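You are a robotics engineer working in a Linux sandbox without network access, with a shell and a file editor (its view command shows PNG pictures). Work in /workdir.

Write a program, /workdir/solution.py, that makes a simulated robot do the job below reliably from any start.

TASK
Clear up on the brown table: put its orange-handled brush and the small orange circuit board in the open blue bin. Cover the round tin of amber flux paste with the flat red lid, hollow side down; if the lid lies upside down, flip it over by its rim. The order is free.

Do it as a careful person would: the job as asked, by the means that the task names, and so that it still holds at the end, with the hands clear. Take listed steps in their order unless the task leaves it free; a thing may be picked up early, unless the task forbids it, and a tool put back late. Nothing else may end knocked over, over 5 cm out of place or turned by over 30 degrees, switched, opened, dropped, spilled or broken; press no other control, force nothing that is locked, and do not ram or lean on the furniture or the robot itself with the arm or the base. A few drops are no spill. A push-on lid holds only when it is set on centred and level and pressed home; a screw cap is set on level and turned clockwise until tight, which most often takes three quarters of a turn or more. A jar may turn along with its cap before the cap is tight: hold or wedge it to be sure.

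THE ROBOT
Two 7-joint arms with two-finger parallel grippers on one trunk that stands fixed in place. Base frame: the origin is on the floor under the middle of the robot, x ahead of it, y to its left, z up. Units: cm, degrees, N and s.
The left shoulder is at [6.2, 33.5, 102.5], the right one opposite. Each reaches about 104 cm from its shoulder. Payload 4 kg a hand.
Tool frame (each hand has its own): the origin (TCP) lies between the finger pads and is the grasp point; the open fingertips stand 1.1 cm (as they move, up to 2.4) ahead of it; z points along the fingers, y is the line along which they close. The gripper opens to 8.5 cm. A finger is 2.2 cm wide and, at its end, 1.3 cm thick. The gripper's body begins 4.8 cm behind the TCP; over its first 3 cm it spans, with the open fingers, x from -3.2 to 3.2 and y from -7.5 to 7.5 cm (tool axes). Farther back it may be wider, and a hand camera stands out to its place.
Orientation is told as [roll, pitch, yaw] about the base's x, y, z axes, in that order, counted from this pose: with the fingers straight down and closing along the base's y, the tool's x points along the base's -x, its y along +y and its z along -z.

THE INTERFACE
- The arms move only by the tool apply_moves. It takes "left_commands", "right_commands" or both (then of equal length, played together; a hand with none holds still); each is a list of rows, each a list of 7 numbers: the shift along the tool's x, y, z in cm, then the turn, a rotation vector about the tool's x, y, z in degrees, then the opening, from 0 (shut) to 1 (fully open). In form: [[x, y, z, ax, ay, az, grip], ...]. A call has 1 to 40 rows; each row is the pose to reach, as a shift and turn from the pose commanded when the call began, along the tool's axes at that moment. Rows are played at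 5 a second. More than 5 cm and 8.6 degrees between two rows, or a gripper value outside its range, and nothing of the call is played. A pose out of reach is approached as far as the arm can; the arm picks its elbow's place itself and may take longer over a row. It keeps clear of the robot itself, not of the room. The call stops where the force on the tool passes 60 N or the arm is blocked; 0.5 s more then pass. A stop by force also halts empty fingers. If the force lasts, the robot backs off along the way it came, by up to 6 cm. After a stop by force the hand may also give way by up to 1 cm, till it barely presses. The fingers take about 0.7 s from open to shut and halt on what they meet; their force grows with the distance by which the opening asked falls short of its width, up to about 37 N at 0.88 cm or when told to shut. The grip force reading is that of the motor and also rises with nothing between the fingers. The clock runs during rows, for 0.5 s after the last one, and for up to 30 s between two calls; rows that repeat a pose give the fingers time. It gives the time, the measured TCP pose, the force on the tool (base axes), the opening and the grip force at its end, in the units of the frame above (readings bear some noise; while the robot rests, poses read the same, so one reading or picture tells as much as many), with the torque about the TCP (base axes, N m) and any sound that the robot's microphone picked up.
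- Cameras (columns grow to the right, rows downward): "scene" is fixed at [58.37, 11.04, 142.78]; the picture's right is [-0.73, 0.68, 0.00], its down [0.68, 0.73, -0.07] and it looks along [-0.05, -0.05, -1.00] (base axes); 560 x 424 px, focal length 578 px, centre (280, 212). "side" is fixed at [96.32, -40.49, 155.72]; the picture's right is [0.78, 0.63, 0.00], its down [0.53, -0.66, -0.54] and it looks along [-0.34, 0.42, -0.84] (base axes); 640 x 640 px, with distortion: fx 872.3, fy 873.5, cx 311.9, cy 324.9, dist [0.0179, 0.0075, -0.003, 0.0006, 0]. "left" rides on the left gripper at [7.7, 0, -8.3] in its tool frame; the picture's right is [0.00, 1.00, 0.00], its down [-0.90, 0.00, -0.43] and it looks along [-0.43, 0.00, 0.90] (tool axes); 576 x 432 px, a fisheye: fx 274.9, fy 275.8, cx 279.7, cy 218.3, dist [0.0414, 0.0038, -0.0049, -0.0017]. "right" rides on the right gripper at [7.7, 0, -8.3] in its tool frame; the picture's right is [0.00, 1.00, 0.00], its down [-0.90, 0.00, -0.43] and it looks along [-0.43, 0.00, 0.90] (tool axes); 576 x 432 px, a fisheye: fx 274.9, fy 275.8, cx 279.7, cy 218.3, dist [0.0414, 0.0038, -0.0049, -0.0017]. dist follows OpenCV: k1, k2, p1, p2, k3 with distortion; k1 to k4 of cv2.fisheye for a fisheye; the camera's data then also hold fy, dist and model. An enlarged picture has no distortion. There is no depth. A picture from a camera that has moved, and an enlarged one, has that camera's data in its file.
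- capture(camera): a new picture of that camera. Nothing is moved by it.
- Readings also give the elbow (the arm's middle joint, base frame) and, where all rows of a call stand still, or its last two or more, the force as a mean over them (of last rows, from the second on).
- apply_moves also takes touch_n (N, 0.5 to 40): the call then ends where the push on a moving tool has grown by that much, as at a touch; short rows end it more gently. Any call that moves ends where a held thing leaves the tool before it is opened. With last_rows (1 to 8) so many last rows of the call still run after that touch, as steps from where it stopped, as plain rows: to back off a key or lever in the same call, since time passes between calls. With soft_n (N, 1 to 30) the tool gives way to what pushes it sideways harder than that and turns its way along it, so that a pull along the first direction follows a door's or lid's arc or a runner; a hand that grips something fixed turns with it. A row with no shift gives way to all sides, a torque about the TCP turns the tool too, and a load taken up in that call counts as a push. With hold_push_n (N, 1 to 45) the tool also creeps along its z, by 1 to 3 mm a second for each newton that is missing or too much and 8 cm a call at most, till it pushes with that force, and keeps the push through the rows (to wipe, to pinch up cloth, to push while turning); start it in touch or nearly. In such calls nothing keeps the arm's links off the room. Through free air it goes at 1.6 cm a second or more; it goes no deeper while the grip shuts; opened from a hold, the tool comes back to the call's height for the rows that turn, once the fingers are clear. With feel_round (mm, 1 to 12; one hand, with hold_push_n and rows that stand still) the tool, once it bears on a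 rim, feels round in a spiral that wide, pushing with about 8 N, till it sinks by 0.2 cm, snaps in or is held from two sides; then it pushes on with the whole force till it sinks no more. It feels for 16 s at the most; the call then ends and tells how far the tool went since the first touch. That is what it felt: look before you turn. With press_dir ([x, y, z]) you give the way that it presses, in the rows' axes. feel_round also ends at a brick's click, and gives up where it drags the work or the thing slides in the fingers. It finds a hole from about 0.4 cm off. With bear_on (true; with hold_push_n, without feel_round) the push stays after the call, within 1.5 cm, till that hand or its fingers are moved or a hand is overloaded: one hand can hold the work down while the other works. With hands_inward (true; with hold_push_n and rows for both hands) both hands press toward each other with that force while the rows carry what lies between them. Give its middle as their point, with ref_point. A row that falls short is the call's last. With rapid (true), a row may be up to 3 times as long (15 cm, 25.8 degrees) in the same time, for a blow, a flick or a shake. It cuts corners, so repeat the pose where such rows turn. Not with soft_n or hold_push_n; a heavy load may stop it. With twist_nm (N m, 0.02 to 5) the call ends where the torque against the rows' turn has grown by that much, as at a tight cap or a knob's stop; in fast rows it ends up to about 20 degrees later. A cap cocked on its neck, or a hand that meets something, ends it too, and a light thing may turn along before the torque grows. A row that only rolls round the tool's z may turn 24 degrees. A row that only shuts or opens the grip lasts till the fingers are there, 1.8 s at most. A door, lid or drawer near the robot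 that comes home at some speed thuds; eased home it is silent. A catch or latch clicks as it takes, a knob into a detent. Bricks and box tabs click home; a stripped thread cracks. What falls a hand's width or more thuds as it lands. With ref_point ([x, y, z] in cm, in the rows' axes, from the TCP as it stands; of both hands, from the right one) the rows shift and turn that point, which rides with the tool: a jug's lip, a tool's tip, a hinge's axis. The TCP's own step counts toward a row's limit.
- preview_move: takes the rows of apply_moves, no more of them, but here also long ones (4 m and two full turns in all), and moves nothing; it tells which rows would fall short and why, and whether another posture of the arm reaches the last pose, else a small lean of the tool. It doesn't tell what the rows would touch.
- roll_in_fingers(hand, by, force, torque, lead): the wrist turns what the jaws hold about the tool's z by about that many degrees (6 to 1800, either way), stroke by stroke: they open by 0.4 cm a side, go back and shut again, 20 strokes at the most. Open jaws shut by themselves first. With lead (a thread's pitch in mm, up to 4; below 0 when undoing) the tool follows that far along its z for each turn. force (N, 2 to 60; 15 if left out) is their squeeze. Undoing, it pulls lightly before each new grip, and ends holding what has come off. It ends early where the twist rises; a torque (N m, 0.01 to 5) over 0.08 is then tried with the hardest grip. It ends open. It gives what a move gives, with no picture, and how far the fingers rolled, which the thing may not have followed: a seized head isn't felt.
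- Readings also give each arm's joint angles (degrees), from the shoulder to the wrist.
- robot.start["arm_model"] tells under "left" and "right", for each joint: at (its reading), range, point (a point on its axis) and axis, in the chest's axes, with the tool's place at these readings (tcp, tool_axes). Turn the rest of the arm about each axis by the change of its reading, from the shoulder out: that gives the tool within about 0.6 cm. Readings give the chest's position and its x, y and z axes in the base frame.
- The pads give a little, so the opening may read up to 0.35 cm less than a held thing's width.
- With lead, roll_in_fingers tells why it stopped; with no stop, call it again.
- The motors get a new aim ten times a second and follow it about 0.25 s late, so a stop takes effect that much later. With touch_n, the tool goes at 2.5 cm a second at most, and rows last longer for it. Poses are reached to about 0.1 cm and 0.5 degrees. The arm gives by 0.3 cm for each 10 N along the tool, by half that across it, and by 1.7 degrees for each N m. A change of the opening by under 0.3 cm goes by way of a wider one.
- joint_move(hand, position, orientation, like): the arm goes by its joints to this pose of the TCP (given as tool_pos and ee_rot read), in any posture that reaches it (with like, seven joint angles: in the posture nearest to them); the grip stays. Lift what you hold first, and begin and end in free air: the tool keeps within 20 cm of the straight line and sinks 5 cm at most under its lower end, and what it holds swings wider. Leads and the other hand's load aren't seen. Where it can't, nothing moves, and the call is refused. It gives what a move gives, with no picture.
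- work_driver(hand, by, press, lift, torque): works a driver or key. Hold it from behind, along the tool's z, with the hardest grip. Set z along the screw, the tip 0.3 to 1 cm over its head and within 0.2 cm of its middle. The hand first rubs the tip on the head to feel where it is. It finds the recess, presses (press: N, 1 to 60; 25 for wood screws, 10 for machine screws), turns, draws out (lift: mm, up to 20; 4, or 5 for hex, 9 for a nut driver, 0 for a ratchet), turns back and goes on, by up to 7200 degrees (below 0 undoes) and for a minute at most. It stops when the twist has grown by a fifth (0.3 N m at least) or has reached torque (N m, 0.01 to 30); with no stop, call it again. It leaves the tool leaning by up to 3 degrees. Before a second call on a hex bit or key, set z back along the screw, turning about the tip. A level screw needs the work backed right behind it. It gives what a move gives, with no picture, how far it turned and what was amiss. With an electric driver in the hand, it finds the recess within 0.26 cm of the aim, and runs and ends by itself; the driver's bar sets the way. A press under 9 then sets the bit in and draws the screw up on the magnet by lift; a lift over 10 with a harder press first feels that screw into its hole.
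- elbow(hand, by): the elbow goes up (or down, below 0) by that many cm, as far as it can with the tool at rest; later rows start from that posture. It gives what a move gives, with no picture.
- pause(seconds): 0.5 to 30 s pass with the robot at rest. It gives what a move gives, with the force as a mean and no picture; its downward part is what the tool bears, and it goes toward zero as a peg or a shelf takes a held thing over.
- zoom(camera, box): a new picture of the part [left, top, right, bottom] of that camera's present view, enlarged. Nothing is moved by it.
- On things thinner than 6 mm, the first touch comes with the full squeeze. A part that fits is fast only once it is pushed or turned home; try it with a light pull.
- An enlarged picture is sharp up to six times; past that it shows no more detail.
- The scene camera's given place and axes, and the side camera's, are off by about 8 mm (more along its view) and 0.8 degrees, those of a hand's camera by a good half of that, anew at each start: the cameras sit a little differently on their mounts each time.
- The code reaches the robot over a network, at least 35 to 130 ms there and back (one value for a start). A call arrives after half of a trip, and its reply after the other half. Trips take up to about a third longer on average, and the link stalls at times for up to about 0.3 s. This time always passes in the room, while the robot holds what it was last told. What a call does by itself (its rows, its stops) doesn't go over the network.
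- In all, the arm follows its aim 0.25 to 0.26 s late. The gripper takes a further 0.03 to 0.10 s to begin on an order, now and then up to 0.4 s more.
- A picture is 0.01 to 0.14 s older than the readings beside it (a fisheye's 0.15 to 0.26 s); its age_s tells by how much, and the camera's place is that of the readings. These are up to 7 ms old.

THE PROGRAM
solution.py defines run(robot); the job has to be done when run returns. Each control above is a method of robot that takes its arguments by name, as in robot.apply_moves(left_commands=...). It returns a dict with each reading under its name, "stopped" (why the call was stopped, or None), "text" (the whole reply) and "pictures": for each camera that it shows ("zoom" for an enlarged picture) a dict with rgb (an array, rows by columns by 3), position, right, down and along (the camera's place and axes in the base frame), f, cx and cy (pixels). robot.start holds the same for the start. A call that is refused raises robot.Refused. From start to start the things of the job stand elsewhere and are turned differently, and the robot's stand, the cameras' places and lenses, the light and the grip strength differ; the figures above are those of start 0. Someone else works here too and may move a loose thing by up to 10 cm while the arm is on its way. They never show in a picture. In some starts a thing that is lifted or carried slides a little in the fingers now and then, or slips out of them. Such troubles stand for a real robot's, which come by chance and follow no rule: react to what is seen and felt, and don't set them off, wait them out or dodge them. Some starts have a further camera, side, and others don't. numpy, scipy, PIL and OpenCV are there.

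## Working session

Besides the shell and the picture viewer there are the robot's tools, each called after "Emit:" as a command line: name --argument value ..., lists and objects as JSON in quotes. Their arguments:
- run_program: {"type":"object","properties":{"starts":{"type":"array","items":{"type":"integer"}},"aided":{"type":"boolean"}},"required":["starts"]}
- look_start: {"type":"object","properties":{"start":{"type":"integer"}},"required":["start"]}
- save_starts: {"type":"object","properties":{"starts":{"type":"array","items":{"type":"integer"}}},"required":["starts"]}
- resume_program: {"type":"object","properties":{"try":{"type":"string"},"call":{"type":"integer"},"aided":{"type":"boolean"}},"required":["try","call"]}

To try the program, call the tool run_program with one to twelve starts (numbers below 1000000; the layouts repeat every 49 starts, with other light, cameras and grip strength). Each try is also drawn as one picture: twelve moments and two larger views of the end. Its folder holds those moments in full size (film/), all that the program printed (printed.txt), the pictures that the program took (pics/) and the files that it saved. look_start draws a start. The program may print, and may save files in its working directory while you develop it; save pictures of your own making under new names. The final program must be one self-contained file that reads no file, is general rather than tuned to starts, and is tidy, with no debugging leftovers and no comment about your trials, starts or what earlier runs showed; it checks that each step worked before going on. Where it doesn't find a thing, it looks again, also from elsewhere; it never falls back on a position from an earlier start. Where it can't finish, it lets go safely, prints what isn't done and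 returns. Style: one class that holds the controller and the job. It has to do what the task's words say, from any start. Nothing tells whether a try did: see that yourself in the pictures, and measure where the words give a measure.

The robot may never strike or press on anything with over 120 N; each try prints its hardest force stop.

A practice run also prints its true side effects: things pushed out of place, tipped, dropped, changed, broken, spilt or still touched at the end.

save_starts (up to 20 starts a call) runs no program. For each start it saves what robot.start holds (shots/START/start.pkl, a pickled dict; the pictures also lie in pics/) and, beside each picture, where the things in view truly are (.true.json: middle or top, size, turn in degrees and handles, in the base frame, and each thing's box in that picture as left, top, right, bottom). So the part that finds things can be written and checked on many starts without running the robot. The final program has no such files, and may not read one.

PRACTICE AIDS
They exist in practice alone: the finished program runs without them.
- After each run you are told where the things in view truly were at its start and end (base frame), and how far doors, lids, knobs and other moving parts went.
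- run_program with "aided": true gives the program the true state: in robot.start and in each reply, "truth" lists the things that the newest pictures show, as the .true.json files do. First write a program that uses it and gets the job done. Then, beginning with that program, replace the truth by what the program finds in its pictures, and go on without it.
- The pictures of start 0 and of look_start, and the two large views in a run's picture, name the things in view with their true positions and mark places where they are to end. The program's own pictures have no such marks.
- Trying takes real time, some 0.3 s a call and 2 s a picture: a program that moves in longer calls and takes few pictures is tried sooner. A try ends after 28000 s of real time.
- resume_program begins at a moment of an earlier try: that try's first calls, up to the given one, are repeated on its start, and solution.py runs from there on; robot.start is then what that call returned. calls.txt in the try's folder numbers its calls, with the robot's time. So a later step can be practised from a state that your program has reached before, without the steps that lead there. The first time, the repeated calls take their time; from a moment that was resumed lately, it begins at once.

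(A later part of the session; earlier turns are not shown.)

View /workdir/runs/039_start317/film.png

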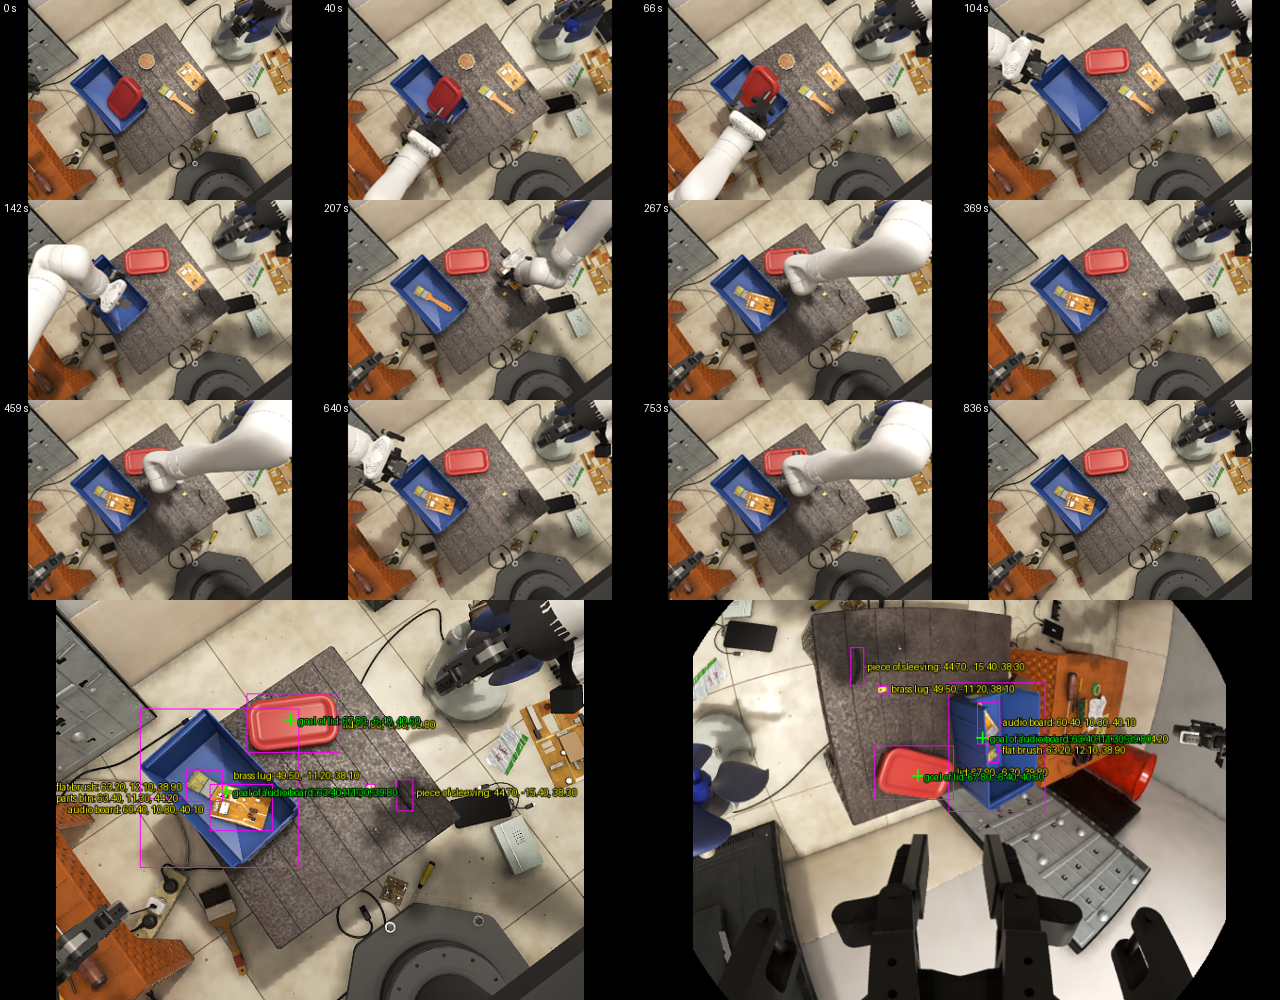

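View /workdir/runs/039_start319/film.png

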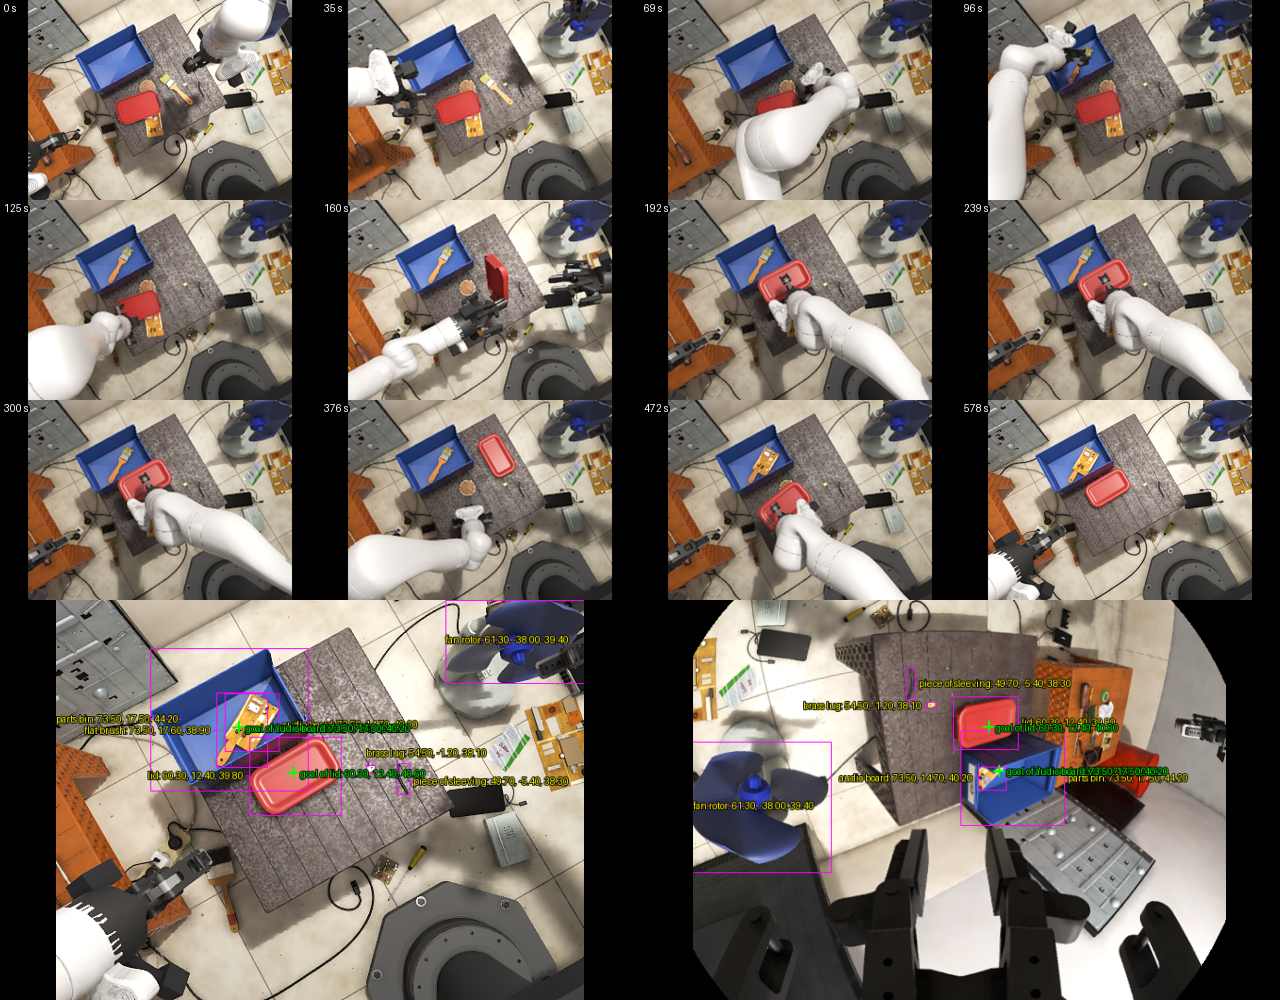

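```bash
cd /workdir && ls runs/039_start317 runs/039_start317/pics | head -20; ls runs/039_start317/pics | wc -l; cat src/m_motion.py
```

```text
runs/039_start317:
calls.txt
film
film.png
pics
printed.txt
solution.py

runs/039_start317/pics:
000_left.json
000_left.png
000_right.json
000_right.png
000_scene.json
000_scene.png
000_side.json
000_side.png
007_zoom.json
007_zoom.png
008_zoom.json
312
# ---------------------------------------------------------------- the controller and the job

class TableJob:
    """Drives the robot through the job. A step that goes wrong raises RuntimeError and is planned anew."""

    def __init__(self, robot):
        self.robot = robot
        self.reading = robot.start
        self.arm = {hand: read_arm(robot.start, hand) for hand in HANDS}
        self.aim = {hand: self.tool(hand) for hand in HANDS}
        self.opening = {hand: FULL_OPENING for hand in HANDS}
        self.mount = {hand: np.eye(4) for hand in HANDS}
        self.grasps = all_grasps()
        self.chance = np.random.default_rng(0)
        self.table = WORKPLACE
        self.calibrated = False
        self.bin = self.lid = None
        self.things = {}                    # flat things on the table, by name
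        self.clutter = np.zeros((0, 3))     # points on the small things that are to stay as they are
        self.stowed = {}                    # what was put in the bin, with its pose in the bin's frame
        self.released = {}                  # what has left a hand and is unseen or astray: its pose in the bin, or None
        self.misses = {name: [] for name in self.grasps}        # where the fingers have failed to take each thing
        self.known_lid = None               # the lid's pose as last seen from close by or laid down
        self.covered_tin = None             # where the tin was when the lid went over it
        self.load = None                    # what a hand holds: name, hand, grasp, and "place" in the tool frame
        self.views = []
        self.troubles = 0

    # ------------------------------------------------------------ readings and moves

    def tool(self, hand):
        return pose_from_reading(self.reading[hand + "_tool_pos"], self.reading[hand + "_ee_rot"])

    def width(self, hand):
        return self.reading[hand + "_grip_width"]

    def joints(self, hand):
        return np.array(self.reading[hand + "_joint angles"], float)

    def holds(self, hand):
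        return self.load is not None and self.load["hand"] == hand

    def forget_load(self):
        if self.load["name"] != "lid":
            self.released[self.load["name"]] = None
        self.load = None

    def lose_load(self):
        name = self.load["name"]
        self.forget_load()
        raise RuntimeError(f"the {name} has left the fingers")

    def body(self, hand):
        """Balls on the hand and on what it holds, in the tool frame."""
        parts = hand_balls(self.width(hand))
        if self.holds(hand):
            return np.vstack([parts, placed(self.load["place"], body_balls(self.load["name"]))])
        return parts

    def rows(self, hand, tools, openings):
        relative = np.linalg.inv(self.aim[hand]) @ np.array(tools)
        twists = Rotation.from_matrix(relative[:, :3, :3]).as_rotvec(degrees=True)
        return np.column_stack([relative[:, :3, 3], twists, np.clip(np.array(openings) / FULL_OPENING, 0, 1)]).tolist()

    def play(self, hand, tools, openings=None, **options):
        """Play tool poses as rows. True if the hand arrived, False if it was stopped or fell short."""
        openings = [self.opening[hand]] * len(tools) if openings is None else list(openings)
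        size = 20 if max(angle_between(self.aim[hand], tool) for tool in tools) > 100 else 40
        for i in range(0, len(tools), size):
            rows = self.rows(hand, tools[i:i + size], openings[i:i + size])
            self.reading = self.robot.apply_moves(**{hand + "_commands": rows}, **options)
            goal, now = tools[i:i + size][-1], self.tool(hand)
            self.opening[hand] = openings[i:i + size][-1]
            if self.holds(hand) and "left the tool" in (self.reading["stopped"] or ""):
                self.aim[hand] = now
                self.lose_load()
            near = distance_between(goal, now) < 0.7 and angle_between(goal, now) < 2.5
            arrived = near and not self.reading["stopped"]
            self.aim[hand] = goal if arrived else now
            if not arrived:
                return False
        return True

    def move(self, hand, *waypoints, step=3.0, **options):
        """Go through the waypoints on straight lines, more slowly with a load."""
        pace = 0.6 if self.holds(hand) else 1
        tools = [self.aim[hand]]
        for waypoint in waypoints:
            tools += between(tools[-1], waypoint, min(step, 3.5 * pace), 7.5 * pace)
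        return self.play(hand, tools[1:], **options)

    def must_move(self, hand, *waypoints, **options):
        if not self.move(hand, *waypoints, **options):
            raise RuntimeError(f"the {hand} hand did not arrive ({self.reading['stopped']})")

    def check_not_stopped(self, hand):
        if self.reading["stopped"]:
            raise RuntimeError(f"the {hand} arm was stopped on its way ({self.reading['stopped']})")

    def feel_toward(self, hand, goal):
        """Creep toward the goal. True if something was touched on the way."""
        return not self.move(hand, goal, step=0.1, touch_n=2)

    def set_opening(self, hand, opening):
        self.play(hand, [self.aim[hand]] * 2, [opening] * 2)

    def can_follow(self, hand, waypoints):
        """Whether the arm gets through the waypoints on straight lines from the posture that it has now."""
        tools = [self.aim[hand]]
        for waypoint in waypoints:
            tools += between(tools[-1], waypoint, 40, 60)
        rows = self.rows(hand, tools[1:], [self.opening[hand]] * (len(tools) - 1))
        try:
            reply = self.robot.preview_move(**{hand + "_commands": rows})
        except self.robot.Refused:
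            return False
        return "fall short" not in reply["text"]

    def raised(self, hand, tool):
        """The pose, lifted if need be so that the hand and its load pass over all that stands on the table."""
        top = self.table[2] + BIN_HEIGHT
        if self.lid is not None:
            top = max(top, carry(self.lid, LID_SHAPE)[:, 2].max())
        return shifted(tool, Z * max(0, top + CLEARANCE - lowest(placed(tool, self.body(hand)))))

    def straight_way(self, hand, start, goal):
        """Waypoints up from the start, across and down to the goal, or None if the other hand is in the way."""
        ends = np.array([self.raised(hand, start), self.raised(hand, goal)])
        across = between(*ends, 4, 10)
        ends = shifted(ends, Z * max(self.raised(hand, tool)[2, 3] - tool[2, 3] for tool in across))
        other = placed(self.tool(OTHER[hand]), self.body(OTHER[hand]))
        passing = placed(np.array(between(*ends, 4, 10)), self.body(hand))
        return [*ends, goal] if gap_to_balls(passing, other).min() > 2 else None

    def travel(self, hand, goal, then=()):
        """Go to the goal in a posture from which the further waypoints can be followed. False if there is none."""
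        way = self.straight_way(hand, self.aim[hand], goal)
        if way and self.can_follow(hand, [*way, *then]):
            if self.move(hand, *way):
                return True
            self.check_not_stopped(hand)
        height = self.table[2] + (36 if self.holds(hand) else 30)
        start, end = (shifted(tool, Z * max(0, height - tool[2, 3])) for tool in (self.aim[hand], goal))
        chain = [end]
        for waypoint in (goal, *then):
            chain += between(chain[-1], waypoint, 25, 50)
        for posture in postures(self.arm[hand], chain, self.joints(hand)):
            if self.aim[hand][2, 3] < height - 1:
                self.move(hand, start)
            try:
                self.reading = self.robot.joint_move(hand=hand, position=end[:3, 3].tolist(),
                                                     orientation=reading_angles(end), like=posture.tolist())
            except self.robot.Refused:
                continue
            self.aim[hand] = self.tool(hand)
            self.check_not_stopped(hand)
            if distance_between(end, self.aim[hand]) < 1.5 and self.can_follow(hand, [goal, *then]):
                self.must_move(hand, goal)
                return True
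        return False

    def park(self, hand, others_goals=()):
        """Take the hand to its own side, high up, from where its camera sees the table.

        It goes farther out if the other hand is near, or will be at its goals.
        """
        other = np.array([self.tool(OTHER[hand]), *others_goals])
        other = placed(np.concatenate([other, shifted(other, 12 * Z)]), hand_balls(2)).reshape(-1, 4)
        goals = [looking_pose(WORKPLACE, WORKPLACE + np.multiply(eye, [1, SIDE[hand], 1]), 10 * SIDE[hand])
                 for eye in ((-17, 29, 46), (-15, 24, 44), (-20, 20, 44), (-14, 40, 42), (-10, 48, 38))]
        for goal in sorted(goals, key=lambda goal: -min(gap_to_balls(placed(goal, hand_balls(2)), other), 6)):
            if distance_between(goal, self.tool(hand)) < 1 or self.travel(hand, goal):
                return
        raise RuntimeError(f"the {hand} hand cannot get out of the way")

    # ------------------------------------------------------------ looking

    def pictures(self, *wishes):
        """For each (hand, target, radius) an enlarged picture of what lies within the radius about the target."""
        self.reading = self.robot.pause(seconds=0.5)
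        arms = np.vstack([arm_balls(self.tool(hand), self.width(hand), self.reading[hand + "_elbow"])
                          for hand in HANDS])
        views = []
        for hand, target, radius in wishes:
            lens = self.robot.start["pictures"][hand]
            x, y, z = within(self.tool(hand) @ pose(CAMERA_PLACE, CAMERA_AXES), np.asarray(target, float))
            off_axis = np.arctan2(np.hypot(x, y), z)
            middle = [lens["cx"], lens["cy"]] + lens["f"] * off_axis * unit([x + 1e-9, y])
            half = np.clip(lens["f"] * np.arctan(radius / np.linalg.norm([x, y, z])), 30, 165)
            middle = np.clip(middle, half, np.array(lens["rgb"].shape[1::-1]) - half)
            box = np.concatenate([middle - half, middle + half]).astype(int).tolist()
            shot = self.robot.zoom(camera=hand, box=box)["pictures"]["zoom"]
            axes = Rotation.from_matrix(np.column_stack([shot["right"], shot["down"], shot["along"]])).as_matrix()
            nominal = pose(shot["position"], axes)
            views.append(with_masks({
                "rgb": np.asarray(shot["rgb"]), "f": shot["f"], "centre": np.array([shot["cx"], shot["cy"]]),
                "hand": hand, "nominal": nominal, "camera": nominal @ self.mount[hand], "robot": arms}))
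        return views

    def calibrate_cameras(self):
        """Look from several sides with both hands, to learn how their cameras sit and to find the table."""
        views = []
        for eye, yaw, target in (((-14, 21, 48), 10, (0, 0, 0)), ((-16, 16, 30), 0, (-6, 2, 0)),
                                 ((3, 17, 47), 85, (0, 2, 0))):
            places = {hand: WORKPLACE + np.multiply([target, eye], [1, SIDE[hand], 1]) for hand in HANDS}
            arrived = [hand for hand in HANDS if self.travel(hand, looking_pose(*places[hand], yaw * SIDE[hand]))]
            views += self.pictures(*[(hand, places[hand][0], 32) for hand in arrived])
        self.mount, features = calibrate(views)
        views = [with_masks(dict(view, camera=view["nominal"] @ self.mount[view["hand"]])) for view in views]
        table = find_table(views, features)
        if table is None:
            raise RuntimeError("the table is not found")
        self.table, self.calibrated = table, True
        return views

    def look_from(self, hand, target, eye):
        """A picture of the target from about that place (none if the hand cannot get there)."""
        tools = np.array([looking_pose(target, eye + back * unit(self.arm[hand]["shoulder"] - eye), yaw)
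                          for back in (0, 4, 8, 13) for yaw in range(-180, 180, 30)])
        other = placed(self.tool(OTHER[hand]), self.body(OTHER[hand]))
        costs = (np.repeat([0, 1, 2, 3.5], 12) + [angle_between(tool, self.aim[hand]) / 70 for tool in tools]
                 + 2 * shortfall(reach_room(self.arm[hand], tools), 5, 1)
                 + shortfall(gap_to_balls(placed(tools, self.body(hand)), other), 14, 8))
        for i in np.argsort(costs)[:4]:
            if np.isfinite(costs[i]) and self.travel(hand, tools[i]):
                return self.pictures((hand, target, 30))
        return []

    def note_things(self, views, whole):
        """Update the flat things on the table. Unless the views show the whole table, what they hide is kept."""
        views = table_views(views, self.bin)
        found = {name: place for name, place in self.things.items()
                 if shows_face(name, views, place) > (0.1 if whole else -0.8) and not (whole and name in self.released)}
        for name in HALF_SIZE:
            if (self.load and name == self.load["name"]) or (name in self.released and not whole):
                continue
            others = without(found, name)
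            place, score = find_flat(name, views, self.table, others)
            if score > GOOD_MATCH:
                if not whole and name in found and distance_between(place, found[name]) < 0.9:
                    place = find_flat(name, views + table_views(self.views, self.bin), self.table, others, place)[0]
                found[name] = place
        self.things = found

    def note_released(self, views):
        """See where the things that have left a hand lie: in the bin, flat on the table, or astray on something."""
        for name, expected in list(self.released.items()):
            if expected is not None and name not in self.things:
                if shows_face(name, bin_views(views, self.bin), self.bin @ expected) > -0.3:
                    self.stowed[name] = self.released.pop(name)
                    continue
            others = without(self.flat_things(), name)
            own = [dict(view, clear=view["clear"] & ~box_shadows(view, others)) for view in views]
            place, score = find_astray(name, own, self.table, self.obstacles(name), self.chance)
            if name in self.things and score < face_matches(name, own, self.things[name][None])[0] + 0.15:
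                del self.released[name]
            elif score > 0.35 and self.is_in_bin(place):
                self.things, self.released = without(self.things, name), without(self.released, name)
                self.stowed[name] = np.linalg.inv(self.bin) @ place
            elif score > GOOD_MATCH:
                self.things[name] = place @ pose(0.5 * Z)       # so that the fingers clear what it lies on
        self.stowed = without(self.stowed, *self.things)

    def survey(self):
        """Find everything anew, with empty hands. What is missed is looked for from other places too."""
        if self.calibrated:
            for hand in sorted(HANDS, key=lambda hand: self.aim[hand][2, 3]):
                self.park(hand)
            views = self.pictures(*[(hand, self.table, 32) for hand in HANDS])
            views += self.look_over_bin()
        else:
            views = self.calibrate_cameras()
        for eye in ((-8, 14, 42), (6, -12, 42), (-16, -4, 34), None):
            self.bin = find_bin(views, self.table)
            self.lid = None if self.bin is None else find_lid(views, self.table, self.bin, self.known_lid)
            if self.lid is not None:
                self.note_things(views, whole=True)
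                self.note_released(views)
                missing = {"board", "brush"} - {*self.things, *self.stowed}
                if eye is None or not (self.released or (missing and self.tin_is_covered())):
                    break
            if eye is None:
                raise RuntimeError("the bin or the lid is not found")
            hand = "left" if eye[1] > 0 else "right"
            self.park(OTHER[hand])
            target = next((self.things[name][:3, 3] for name in self.released if name in self.things), self.table)
            views = views[-5:] + self.look_from(hand, target, target + eye + self.chance.normal(0, 2, 3))
        self.views = views
        points = find_clutter(table_views(views, self.bin), self.table, self.things)
        shaded = gap_to_boxes(as_balls(points)[:, None], self.obstacles(*self.things)) < 1.3
        self.clutter = points[~shaded]

    def look_over_bin(self):
        target = self.table if self.bin is None else self.bin[:3, 3]
        return self.look_from("left", (target + self.table) / 2, target + 44 * Z)

    def glance(self, hand, target):
        """Look from where the hands are, for anything may have been moved: at the target and at the whole table."""
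        views = self.pictures((hand, target, 16), (OTHER[hand], self.table, 32))
        if self.load and self.load["name"] != "lid":
            held = carry(self.tool(hand) @ self.load["place"], body_balls(self.load["name"])[:, :3])
            views = [dict(view, clear=view["clear"] & ~silhouette(view, held, 2.5)) for view in views]
        planes = bin_planes(views, carry(self.bin, combined((-7, 0, 7), (-10, 0, 10), (1, 6, 11))))
        seeds = [shifted(self.bin, offset) for offset in combined((0, -5, 5), (0, -5, 5), (0,))]
        if planes[:, 4].sum() > 30:
            poses, misfits = fit_outline(planes, BIN_SHAPE, seeds, upright=True)
            stayed = outline_misfit(planes, BIN_SHAPE, self.bin[None])[0]
            if misfits[0] < stayed - 0.15 and distance_between(poses[0], self.bin) > 0.6:
                self.bin = poses[0]
        self.note_things(views, whole=False)
        return views

    def confirm_lid(self, close_views):
        """The pose of the lid at rest, made more exact by views from close by; None if it isn't there."""
        views = close_views * 2 + self.views
        self.known_lid = either_way_up(views, self.lid, self.bin)[0]
        if self.known_lid[:3, 2] @ self.lid[:3, 2] < 0:
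            raise RuntimeError("the lid lies the other way up")
        seen = track_lid(close_views, self.lid, self.bin)
        if seen is not None and distance_between(seen, self.lid) < 0.8 and angle_between(seen, self.lid) < 8:
            return refit_lid(views, seen, self.bin, (0.8,))[0]
        return seen

    def has_moved(self, name, hand, place):
        """Whether the hand that is about to take a flat thing sees that it no longer lies in this pose."""
        views = table_views(self.pictures((hand, place[:3, 3], 12)), self.bin)
        seen, score = find_flat(name, views, self.table, without(self.things, name), place)
        lies_elsewhere = name not in self.released and score > 0.3 and distance_between(seen, place) > 1
        return lies_elsewhere or shows_face(name, views, place) < -0.3

    def measure_load(self):
        """See how the lid sits in the fingers now. False if the pictures don't tell."""
        tool = self.tool(self.load["hand"])
        guess = tool @ self.load["place"]
        lid = track_lid(self.pictures(*[(hand, guess[:3, 3], 13) for hand in HANDS]), guess, self.bin)
        if lid is not None:
            self.load["place"] = np.linalg.inv(tool) @ lid
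        return lid is not None

    def search_tin(self, hand):
        """With the lid lifted, look for the tin with the free hand: it may have lain under the lid."""
        for eye in ((-14, 14, 40), (4, 18, 42), (-24, 6, 36)):
            if "tin" in self.things:
                break
            views = self.look_from(hand, self.table, self.table + np.multiply(eye, [1, SIDE[hand], 1]))
            if views:
                self.note_things(views, whole=False)
        self.park(hand)
```

```bash
cd /workdir && cat mk3.sh && cat lg.sh && ls && sh mk3.sh dev && md5sum solution.py && diff final.py solution.py | head -120
```

```text
cd /workdir; cat src/a_head.py src/b_geom.py src/a_things.py src/c_vision.py src/d_fit.py src/e_plan.py src/m_motion.py src/n_job.py > final.py
if [ "$1" = dev ]; then cat final.py dev/hook.py > solution.py; fi
if [ "$1" = final ]; then cp final.py solution.py; fi
# lg.sh run [pattern] : compact log
grep -E "${2:-.}" runs/$1/log.txt | sed -e 's/ stowed.*clutter/ cl/' -e 's/ t[0-9]* / /' -e 's/ 3[78]\.[0-9] y/ y/g' -e 's/ t0\]/]/g' | cut -c1-${3:-190}
dev
dj.py
e1.py
e10.py
e11.py
e2.py
e3.py
e4.py
e5.py
e6.py
e7.py
e8.py
e9.py
ed.py
final.py
final_old.py
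l23.txt
lg.sh
log.txt
mk.sh
mk2.sh
mk3.sh
mont.py
o1.txt
o2.txt
pics
pr.sh
runs
sheet.py
shots
solution.py
solution_038.py
src
src_018
src_025
src_033
src_035
src_037
src_038
start0
t1.py
t10.py
t11.py
t12.py
t13.py
t14.py
t15.py
t16.py
t17.py
t18.py
t19.py
t2.py
t20.py
t21.py
t22.py
t23.py
t24.py
t25.py
t26.py
t27.py
t28.py
t29.py
t3.py
t30.py
t31.py
t32.py
t33.py
t34.py
t4.py
t5.py
t6.py
t7.py
t8.py
t9.py
tab.py
tab2.py
v1.png
v2.png
v3.png
v4.png
vt.py
vw.py
b605eab87b8feda19100df830e2f9647  solution.py
1711a1712,1811
> 
> 
> # ---- dev hook
> import pickle as _pk, traceback as _tb, time as _tm
> np.set_printoptions(precision=2, suppress=True, linewidth=200)
> _N = {"lid": "lid", "bin": "parts bin", "board": "audio board", "brush": "flat brush", "tin": "tin of flux paste"}
> def _d(P):
>     if P is None: return "None"
>     return "[%.1f %.1f %.1f y%.0f t%.0f]" % (*P[:3, 3], np.degrees(np.arctan2(P[1, 0], P[0, 0])), np.degrees(np.arccos(np.clip(P[2, 2], -1, 1))))
> _log = open('log.txt', 'w')
> _print = print
> def print(*a, **k):
>     _print(*a, [l.strip().split(', in ')[-1] for l in _tb.format_exc().split('\n') if 'File' in l][1:] if str(a[0]).startswith('Trying') else '', file=_log, flush=True)
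>     if str(a[0]).startswith(('Trying', 'Not done', 'The job')): _print(str(a[0])[:20], *[str(x)[:60] for x in a[1:]])
> class _Spy:
>     def __init__(self, robot): self._r = robot; self.truth = {}; self.n = 0; self.why = []; self.t = 0; self.note(robot.start)
>     def note(self, r):
>         for t in r.get("truth") or []: self.truth[t["name"]] = t
>         self.t = r.get("t", self.t)
>     def __getattr__(self, k):
>         v = getattr(self._r, k)
>         if k in ("start", "Refused") or not callable(v): return v
>         def f(**kw):
>             self.n += 1
>             try: r = v(**kw)
>             except self._r.Refused as e:
>                 self.why.append(k + " " + str(e)[:60]); raise
>             self.note(r)
>             if k == "preview_move" and "fall short" in r["text"]: self.why.append(r["text"][:260])
>             if r.get("stopped") and not (kw.get("touch_n") == 2): print("   #%d stop: %s" % (self.n, r["stopped"][:90]))
>             if r.get("sound") or "sound" in r["text"] and "no sound" not in r["text"]:
>                 print("   #%d snd:" % self.n, [l for l in r["text"].split("\n") if "sound" in l][:1])
>             return r
>         return f
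> class Dev(TableJob):
>     k = 0
>     def log(self, *a): print("#%d t%.0f" % (self.robot.n, self.robot.t), *a, flush=True)
>     def err(self, n, P):
>         t = self.robot.truth.get(_N[n])
>         if t is None or P is None: return ""
>         e = P[:3, 3] - t["centre"]
>         return "(e%.2f,%.2f" % (e[0], e[1]) + (",%.2f t%.0f" % (e[2], t["tilt"]) if n == "lid" else "") + ")"
>     last = {}
>     def state(self):
>         o = []
>         for n, P in [("bin", self.bin), ("lid", self.lid), *self.things.items()]:
>             if P is None: continue
>             q = self.last.get(n); e = self.err(n, P); t = self.robot.truth.get(_N[n])
>             big = t is not None and np.abs(P[:3, 3] - t["centre"])[:2].max() > 0.35
>             if q is None or distance_between(q, P) > 0.5 or big: o.append("%s%s%s" % (n, _d(P), e)); self.last[n] = P
>             else: o.append(n[:2])
>         return " ".join(o)
>     def pictures(self, *w):
>         v = super().pictures(*w); Dev.k += 1
>         for x in v: x["hands"] = {h: (self.tool(h), self.width(h)) for h in HANDS}
>         _pk.dump(dict(views=[{k: x[k] for k in x if k not in ("red", "blue", "orange", "green", "glare", "clear")} for x in v], truth=dict(self.robot.truth), n=self.robot.n,
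>                       state={k: getattr(self, k) for k in ("table", "bin", "lid", "things", "load", "stowed", "released", "mount", "clutter", "covered_tin")}), open("v%02d.pkl" % Dev.k, "wb"))
>         return v
>     def survey(self):
>         super().survey(); self.log("survey v%d" % Dev.k, self.state(), "stowed", list(self.stowed), "clutter", len(self.clutter))
>     def glance(self, *a, **k):
>         v = super().glance(*a, **k); self.log("glance v%d" % Dev.k, self.state()); return v
>     def fetch(self, name, plans):
>         self.log("fetch", name, ["%.1f %s %s" % (p[0], p[1][0], "T" if p[2]["top"] else "H") for p in plans[:3]])
>         super().fetch(name, plans)
>     def pinch(self, hand, place, grasp, firm=True):
>         self.log("pinch", hand, "tool", _d(place @ grasp["open"]), "in thing", grasp["shut"][:3, 3], grasp["shut"][:3, 2], "" if firm else "LOOSE")
>         r = super().pinch(hand, place, grasp, firm); self.log("  felt", r[:3, 3] - place[:3, 3], "w %.2f" % self.width(hand)); return r
>     def measure_load(self):
>         old = self.load["place"]; r = super().measure_load(); P = self.tool(self.load["hand"]) @ self.load["place"]
>         self.log("load v%d %s moved %.2f cm %.1f deg" % (Dev.k, r, distance_between(old, self.load["place"]), angle_between(old, self.load["place"])), _d(P), self.err("lid", P), "w %.2f" % self.width(self.load["hand"])); return r
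>     def lower(self, place, leeway):
>         self.log("lower", self.load["name"], _d(place), "tool", _d(place @ np.linalg.inv(self.load["place"])))
>         super().lower(place, leeway)
>     def travel(self, hand, goal, then=()):
>         self.robot.why = []; r = super().travel(hand, goal, then)
>         if not r: self.log("  no travel", hand, _d(goal), [round(float(reach_room(self.arm[hand], x)), 1) for x in (goal, *then)], sorted(set(self.robot.why)))
>         return r
>     def must_move(self, hand, *w, **k):
>         try: super().must_move(hand, *w, **k)
>         except RuntimeError:
>             self.log("  short %.1f cm %.1f deg" % (distance_between(w[-1], self.tool(hand)), angle_between(w[-1], self.tool(hand))), self.joints(hand), [l[:200] for l in self.reading["text"].split("\n") if "short" in l or "reach" in l]); raise
>     def feel_toward(self, hand, goal):
>         r = super().feel_toward(hand, goal); self.log("  feel", r, "short", self.tool(hand)[:3, 3] - goal[:3, 3]); return r
>     def has_moved(self, name, hand, place):
>         keep = []; pics = self.pictures
>         self.pictures = lambda *w: keep.append(pics(*w)) or keep[-1]
>         r = super().has_moved(name, hand, place); del self.pictures
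>         views = table_views(keep[0], self.bin); seen, score = find_flat(name, views, self.table, {o: self.things[o] for o in self.things if o != name}, place)
>         self.log("close v%d" % Dev.k, name, r, "score %.2f d %.2f orange %.2f" % (score, distance_between(seen, place), shows_face(name, views, place)), self.err(name, place), self.err(name, seen)); return r
>     def drags(self, name):
>         r = super().drags(name); self.log("drag", name, ["%.1f %s %s to %s" % (p[0], p[1][0], _d(p[2]), (p[3] - p[2])[:2, 3]) for p in r[:2]]); return r
>     def play(self, hand, tools, openings=None, **o):
>         r = super().play(hand, tools, openings, **o)
>         if "hold_push_n" in o: self.log("  dragged", r, self.tool(hand)[:3, 3] - tools[-1][:3, 3], self.reading[hand + "_force"])
>         return r
>     def hand_over(self):
>         self.log("hand_over"); super().hand_over()
> def run(robot):
>     t0 = _tm.process_time(); j = Dev(_Spy(robot)); j.work(); j.log("end cpu %.0f" % (_tm.process_time() - t0))
```

Emit:
run_program --starts '[317,319,322,306]' --aided true

```text
start 317: the program ran to its end; ended at 853 s after 550 calls; force stops 0; side effects: none; picture: runs/040_start317/film.png
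truly, at the start (base frame, cm): flat brush middle [49.1, -7.3, 38.5], turned 16.0 degrees; parts bin middle [63.4, 11.4, 44.2], turned -82.0 degrees; audio board middle [53.7, -17.1, 38.7], turned 97.0 degrees; lid middle [59.9, 8.6, 46.1], turned -82.0 degrees; tin of flux paste middle [67.8, -6.4, 38.8], turned -83.0 degrees; piece of sleeving middle [44.7, -15.4, 38.3]; fan rotor middle [56.3, -48.0, 39.4], turned to -0.0 degrees (shut 0.0, open 360.0); brass lug middle [49.5, -11.2, 38.1], turned -89.0 degrees
truly, at the end (base frame, cm): flat brush middle [63.4, 12.3, 38.9], turned 24.0 degrees; parts bin middle [63.4, 11.3, 44.2], turned -82.0 degrees; audio board middle [60.4, 10.9, 40.1], turned 129.0 degrees; lid middle [67.9, -6.2, 39.8], turned -128.0 degrees; tin of flux paste middle [67.8, -6.4, 38.8], turned -83.0 degrees; piece of sleeving middle [44.7, -15.4, 38.3]; brass lug middle [49.5, -11.2, 38.1], turned -89.0 degrees; screw middle [42.2, -7.4, 38.3], turned -170.0 degrees
truly, parts that move: fan rotor turns from 0 (shut) to 360 (open) degrees: -0 at the start, -0 to -0 on the way, -0 at the end; fan head turns from 0 (shut) to 25 (open) degrees: -0 at the start, -0 to -0 on the way, -0 at the end; small pliers handle turns from 0 (shut) to 30 (open) degrees: 0 at the start, 0 to 0 on the way, 0 at the end
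Not done: the tin is

start 319: the program ran to its end; ended at 657 s after 426 calls; force stops 0; side effects: none; picture: runs/040_start319/film.png
truly, at the start (base frame, cm): flat brush middle [54.1, 2.7, 38.5], turned 16.0 degrees; parts bin middle [73.5, 17.5, 44.2], turned 0.0 degrees; audio board middle [47.4, 17.0, 38.7], turned 70.0 degrees; lid middle [55.5, 19.0, 39.9], turned -101.0 degrees; tin of flux paste middle [60.3, 12.4, 38.8], turned -90.0 degrees; piece of sleeving middle [49.7, -5.4, 38.3]; brass lug middle [54.5, -1.2, 38.1], turned -89.0 degrees; screw middle [47.2, 2.6, 38.3], turned -170.0 degrees; brown table middle [60.9, 9.1, 19.0], turned -90.0 degrees; long screwdriver middle [68.7, 62.0, 35.9], turned 6.0 degrees
truly, at the end (base frame, cm): flat brush middle [73.4, 17.7, 38.9], turned -60.0 degrees; parts bin middle [73.5, 17.5, 44.2], turned 0.0 degrees; audio board middle [73.3, 17.7, 40.1], turned 46.0 degrees; lid middle [60.4, 12.3, 39.8], turned 91.0 degrees; tin of flux paste middle [60.4, 12.4, 38.8], turned -90.0 degrees; piece of sleeving middle [49.7, -5.4, 38.3]; fan rotor middle [61.3, -38.0, 39.4], turned to -0.0 degrees (shut 0.0, open 360.0)
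truly, parts that move: fan rotor turns from 0 (shut) to 360 (open) degrees: -0 at the start, -0 to -0 on the way, -0 at the end; fan head turns from 0 (shut) to 25 (open) degrees: -0 at the start, -0 to -0 on the way, -0 at the end
Trying again: the fingers met something too early
Trying again: things keep changing their places
Trying again: things keep changing their places
Trying again: things keep changing their places
The job is done.

start 322: the program ran to its end; ended at 266 s after 146 calls; force stops 0; side effects: none; picture: runs/040_start322/film.png
truly, at the start (base frame, cm): flat brush middle [49.1, 2.7, 38.5], turned 16.0 degrees; parts bin middle [64.3, 21.4, 44.2], turned 74.0 degrees; audio board middle [40.7, 14.3, 38.7], turned -153.0 degrees; lid middle [57.5, 19.2, 46.7], turned -106.0 degrees; tin of flux paste middle [62.9, -5.1, 38.8], turned -115.0 degrees; brass lug middle [49.5, -1.2, 38.1], turned -89.0 degrees; piece of sleeving middle [44.7, -5.4, 38.3]; screw middle [42.2, 2.6, 38.3], turned -170.0 degrees; fan rotor middle [56.3, -38.0, 39.4], turned to -0.0 degrees (shut 0.0, open 360.0)
truly, at the end (base frame, cm): flat brush middle [65.6, 21.1, 39.3], turned -12.0 degrees; parts bin middle [64.3, 21.4, 44.2], turned 74.0 degrees; audio board middle [62.5, 21.1, 39.1], turned 164.0 degrees; lid middle [62.2, -5.3, 39.8], turned -162.0 degrees; tin of flux paste middle [62.9, -5.1, 38.8], turned -115.0 degrees; fan rotor middle [56.3, -38.0, 39.4], turned to -0.0 degrees (shut 0.0, open 360.0); piece of sleeving middle [44.7, -5.4, 38.3]; brass lug middle [49.5, -1.2, 38.1], turned -89.0 degrees
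truly, parts that move: fan rotor turns from 0 (shut) to 360 (open) degrees: -0 at the start, -0 to -0 on the way, -0 at the end; fan head turns from 0 (shut) to 25 (open) degrees: -0 at the start, -0 to -0 on the way, -0 at the end
Trying again: the left hand did not arrive (None)
The job is done.

start 306: the program ran to its end; ended at 590 s after 331 calls; force stops 0; side effects: none; picture: runs/040_start306/film.png
truly, at the start (base frame, cm): flat brush middle [49.1, 2.7, 38.5], turned 16.0 degrees; parts bin middle [68.5, 17.5, 44.2], turned 0.0 degrees; audio board middle [55.1, -2.5, 38.7], turned -89.0 degrees; lid middle [51.1, 17.5, 38.8], turned -90.0 degrees; tin of flux paste middle [68.5, -0.4, 38.8], turned -173.0 degrees; piece of sleeving middle [44.7, -5.4, 38.3]; brass lug middle [49.5, -1.2, 38.1], turned -89.0 degrees
truly, at the end (base frame, cm): flat brush middle [69.9, 16.7, 38.9], turned -75.0 degrees; parts bin middle [68.5, 17.5, 44.2], turned 0.0 degrees; audio board middle [65.5, 14.7, 39.1], turned -173.0 degrees; lid middle [67.9, -0.7, 39.8], turned 180.0 degrees; tin of flux paste middle [68.5, -0.4, 38.8], turned -173.0 degrees; fan rotor middle [56.3, -38.0, 39.4], turned to -0.0 degrees (shut 0.0, open 360.0); piece of sleeving middle [44.7, -5.4, 38.3]; brass lug middle [49.3, -1.2, 38.1], turned -89.0 degrees
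truly, parts that move: fan rotor turns from 0 (shut) to 360 (open) degrees: -0 at the start, -0 to -0 on the way, -0 at the end; fan head turns from 0 (shut) to 25 (open) degrees: -0 at the start, -0 to -0 on the way, -0 at the end
Trying again: the brush has left the fingers
Trying again: the brush has left the fingers
Trying again: the brush has left the fingers
Trying again: the board has left the fingers
Trying again: the board has left the fingers
Trying again: the left arm was stopped on its way (stopped in row 1 (left 
Trying again: the lid has left the fingers
Trying again: the lid has left the fingers
Trying again: the lid has left the fingers
Trying again: the lid has left the fingers
The job is done.
```

```bash
cd /workdir && sh lg.sh 040_start317 'survey|lower lid|Trying|done' 200 | head -50; echo; sh lg.sh 040_start319 . 200 | sed -n 1,75p
```

```text
#21 survey v3 bin[63.5 11.4 y-83](e0.14,-0.04) lid[60.0 8.5 45.6 y-83 t50](e0.08,-0.07,-0.48 t49) board[53.8 -17.0 y7](e0.10,0.10) brush[49.4 -7.1 y16](e0.30,0.20) tin[68.0 -6.3 y0](e0.20,0.10) cl 133
#54 lower lid [68.0 -6.2 39.3 y-132] tool [61.7 -6.1 42.4 y-131 t167] 
#71 survey v10 bi lid[67.7 -6.3 39.7 y49 t1](e0.05,0.15,-0.11 t0) bo br ti cl 123 
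#110 survey v15 bi li bo ti cl 118 
#149 survey v20 bin[63.6 11.3 y-82](e0.21,-0.02) li ti cl 125 
#178 lower lid [68.0 -6.2 39.3 y48] tool [61.4 -6.0 42.2 y-131 t163] 
#193 survey v27 bi li ti cl 122 
#222 lower lid [68.0 -6.2 39.3 y-132] tool [61.5 -5.9 42.2 y-131 t164] 
#237 survey v34 bi li ti cl 119 
#266 lower lid [68.0 -6.2 39.3 y-132] tool [61.5 -6.0 42.1 y-131 t164] 
#281 survey v41 bi li ti cl 119 
#310 lower lid [68.0 -6.2 39.3 y48] tool [61.4 -6.0 42.3 y-131 t163] 
#325 survey v48 bi li ti cl 122 
#354 lower lid [68.0 -6.2 39.3 y48] tool [61.6 -5.8 42.2 y-131 t164] 
#369 survey v55 bi li ti cl 122 
#398 lower lid [68.0 -6.2 39.3 y48] tool [61.4 -6.0 42.3 y-131 t164] 
#413 survey v62 bi li ti cl 121 
#445 lower lid [68.0 -6.2 39.3 y-132] tool [61.5 -6.2 42.0 y-130 t163] 
#460 survey v69 bi li ti cl 119 
#489 lower lid [68.0 -6.2 39.3 y48] tool [61.6 -5.8 42.3 y-131 t165] 
#504 survey v76 bi lid[67.9 -5.7 39.8 y-131 t1](e-0.01,0.18,-0.05 t0) ti cl 124 
#533 lower lid [68.0 -6.2 39.3 y-132] tool [61.6 -6.4 42.0 y-129 t164] 
#548 survey v83 bi li ti cl 126 
Not done: the tin is not covered 

#21 survey v3 bin[73.6 17.5 y0](e0.10,0.05) lid[55.5 19.0 39.7 y-100 t175](e-0.03,-0.00,-0.21 t173) board[47.1 16.9 y160](e-0.25,-0.10) brush[54.1 2.7 y15](e0.05,0.00) tin[60.5 12.3 y0](e0.25,-0.10) c
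#21 fetch brush ['7.0 l T', '7.4 l T', '7.5 l T'] 
#31 glance v4 bi li bo br ti 
#34 close v5 brush False score 0.75 d 0.10 orange 0.98 (e0.05,0.00) (e0.15,0.00) 
#34 pinch left tool [56.9 3.6 40.1 y17 t161] in thing [2.85 0.   2.53] [ 0.33  0.   -0.95]  
#36   feel True short [-0.37  0.01  1.25] 
#38   felt [-0.01 -0.    0.02] w 3.39 
#45 glance v6 bi li bo ti 
#45 lower brush [73.6 17.5 39.5 y-60 t10] tool [74.7 15.4 42.7 y-60 t151] 
#48   feel True short [-0.03  0.02  0.55] 
#60 survey v8 bi li bo ti cl 109 
#60 fetch lid ['3.0 l H', '3.0 l H', '3.0 l H'] 
#66 glance v9 bi li bo ti 
#67 pinch left tool [53.4 10.9 41.8 y-13 t178] in thing [-8.46  0.   -2.21] [0. 0. 1.]  
#69   feel True short [-0.03  0.02  1.29] 
Trying again: the fingers met something too early ['begin_next', 'fetch', 'fetch', 'pinch', 'pinch']
#80 survey v11 bi li bo ti cl 108 
#80 fetch lid ['3.0 l H', '3.1 l H', '3.3 l H'] 
#88 glance v12 bi li bo ti 
#89 pinch left tool [51.1 22.2 41.7 y79 t175] in thing [ 2.1  -4.76 -2.2 ] [0. 0. 1.]  
#91   feel True short [0.01 0.01 0.39] 
#93   felt [ 0.   -0.   -0.03] w 0.26 
#98 load v13 True moved 0.14 cm 1.9 deg [55.4 19.1 54.4 y80 t173] (e-0.07,-0.12,-0.14 t173) w 0.26 
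#101 glance v14 bi bo ti 
#101 hand_over 
#114   no travel right [52.3 -16.5 69.9 y-180 t116] [4.1, 11.7, 12.3, 5.3] ['right hand would fall short: row 4, 5 (row 4: the arm would meet the other arm; short by 1.5 cm and 8.0 degrees; no clear p
#119 load v15 True moved 0.27 cm 1.2 deg [54.1 -3.7 58.9 y-179 t89] (e0.07,0.20,-0.09 t90) w 0.26 
#120 pinch right tool [54.3 -5.5 64.6 y-179 t117] in thing [-2.1  -5.3   2.21] [ 0.    0.47 -0.88]  
#122   feel True short [-0.1  -0.53  0.28] 
#124   felt [-0.03 -0.16  0.08] w 1.45 
#132 load v16 True moved 0.60 cm 10.0 deg [54.1 -4.4 58.9 y-180 t80] (e0.06,0.06,-0.13 t80) w 1.31 
#140 load v17 True moved 0.16 cm 1.0 deg [60.2 12.3 54.8 y-90 t1] (e0.15,-0.07,-0.16 t1) w 1.31 
#143 glance v18 bi bo 
#148 load v19 True moved 0.09 cm 0.9 deg [65.8 -3.6 54.9 y0 t1] (e0.09,0.02,-0.13 t1) w 1.31 
#151 glance v20 bi bo ti 
#156 load v21 True moved 0.13 cm 1.4 deg [60.4 12.4 54.9 y-90 t1] (e0.04,-0.04,-0.06 t1) w 1.31 
#159 glance v22 bi bo 
#164 load v23 True moved 0.11 cm 1.2 deg [65.8 -3.5 54.8 y1 t1] (e0.09,0.03,-0.10 t0) w 1.31 
#167 glance v24 bi bo ti 
Trying again: things keep changing their places ['deliver']
#172 load v25 True moved 0.08 cm 1.0 deg [65.9 -3.5 54.8 y0 t1] (e0.15,-0.03,-0.18 t0) w 1.31 
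#179 load v26 True moved 0.15 cm 1.5 deg [60.5 12.4 54.8 y-90 t1] (e-0.03,-0.05,-0.15 t1) w 1.31 
#182 glance v27 bi bo 
#187 load v28 True moved 0.10 cm 0.9 deg [65.8 -3.3 54.9 y1 t1] (e0.00,0.06,-0.11 t1) w 1.31 
#190 glance v29 bi bo ti 
#197 load v30 True moved 0.26 cm 1.7 deg [60.5 12.2 54.6 y-91 t2] (e0.12,-0.07,-0.38 t1) w 1.31 
#200 glance v31 bi bo 
#207 load v32 True moved 0.26 cm 1.2 deg [65.7 -3.5 55.2 y-0 t1] (e0.05,0.01,-0.12 t1) w 1.31 
#210 glance v33 bi bo ti 
Trying again: things keep changing their places ['deliver']
#215 load v34 True moved 0.04 cm 0.1 deg [65.8 -3.5 55.2 y-0 t1] (e0.06,0.01,-0.10 t1) w 1.31 
#222 load v35 True moved 0.03 cm 1.8 deg [60.4 12.3 54.8 y-90 t1] (e0.01,-0.09,-0.12 t1) w 1.28 
#225 glance v36 bi bo 
#230 load v37 True moved 0.03 cm 1.3 deg [65.8 -3.5 54.8 y-0 t1] (e0.01,0.05,-0.14 t1) w 1.28 
#233 glance v38 bi bo ti 
#240 load v39 True moved 0.24 cm 1.7 deg [60.4 12.3 54.5 y-90 t1] (e0.09,-0.04,-0.38 t1) w 1.28 
#243 glance v40 bi bo 
#248 load v41 True moved 0.37 cm 1.2 deg [66.0 -3.7 55.1 y-1 t1] (e0.25,-0.11,-0.12 t1) w 1.28 
#251 glance v42 bi bo ti 
Trying again: things keep changing their places ['deliver']
#253 lower lid [68.2 -3.5 39.8 y0] tool [65.9 -8.3 42.4 y0 t165] 
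#256   feel True short [-0.1   0.07  0.48] 
#273 survey v44 bi lid[67.9 -3.2 39.9 y2 t2](e0.06,0.08,0.12 t0) bo ti cl 101 
#273 fetch board ['11.5 l T', '12.1 l T', '13.0 l T'] 
#279 glance v45 bi li bo ti 
#282 close v46 board False score 0.94 d 0.10 orange 0.67 (e0.05,-0.10) (e0.15,-0.10) 
#282 pinch left tool [50.0 16.0 39.5 y-20 t168] in thing [-2.63  0.    1.98] [-0.21  0.   -0.98]  
#284   feel True short [-0.11  0.12  1.12] 
#286   felt [ 0.03 -0.01 -0.16] w 6.29 
#293 glance v47 bi li ti 
#293 lower board [73.5 17.5 39.2 y135 t10] tool [75.1 15.9 41.8 y-44 t158] 
#296   feel True short [-0.07  0.11  0.33] 
#308 survey v49 bi li ti cl 105 
#308 fetch lid ['6.5 r T', '6.9 r T', '8.5 r T'] 
#316 glance v50 bi li ti 
```

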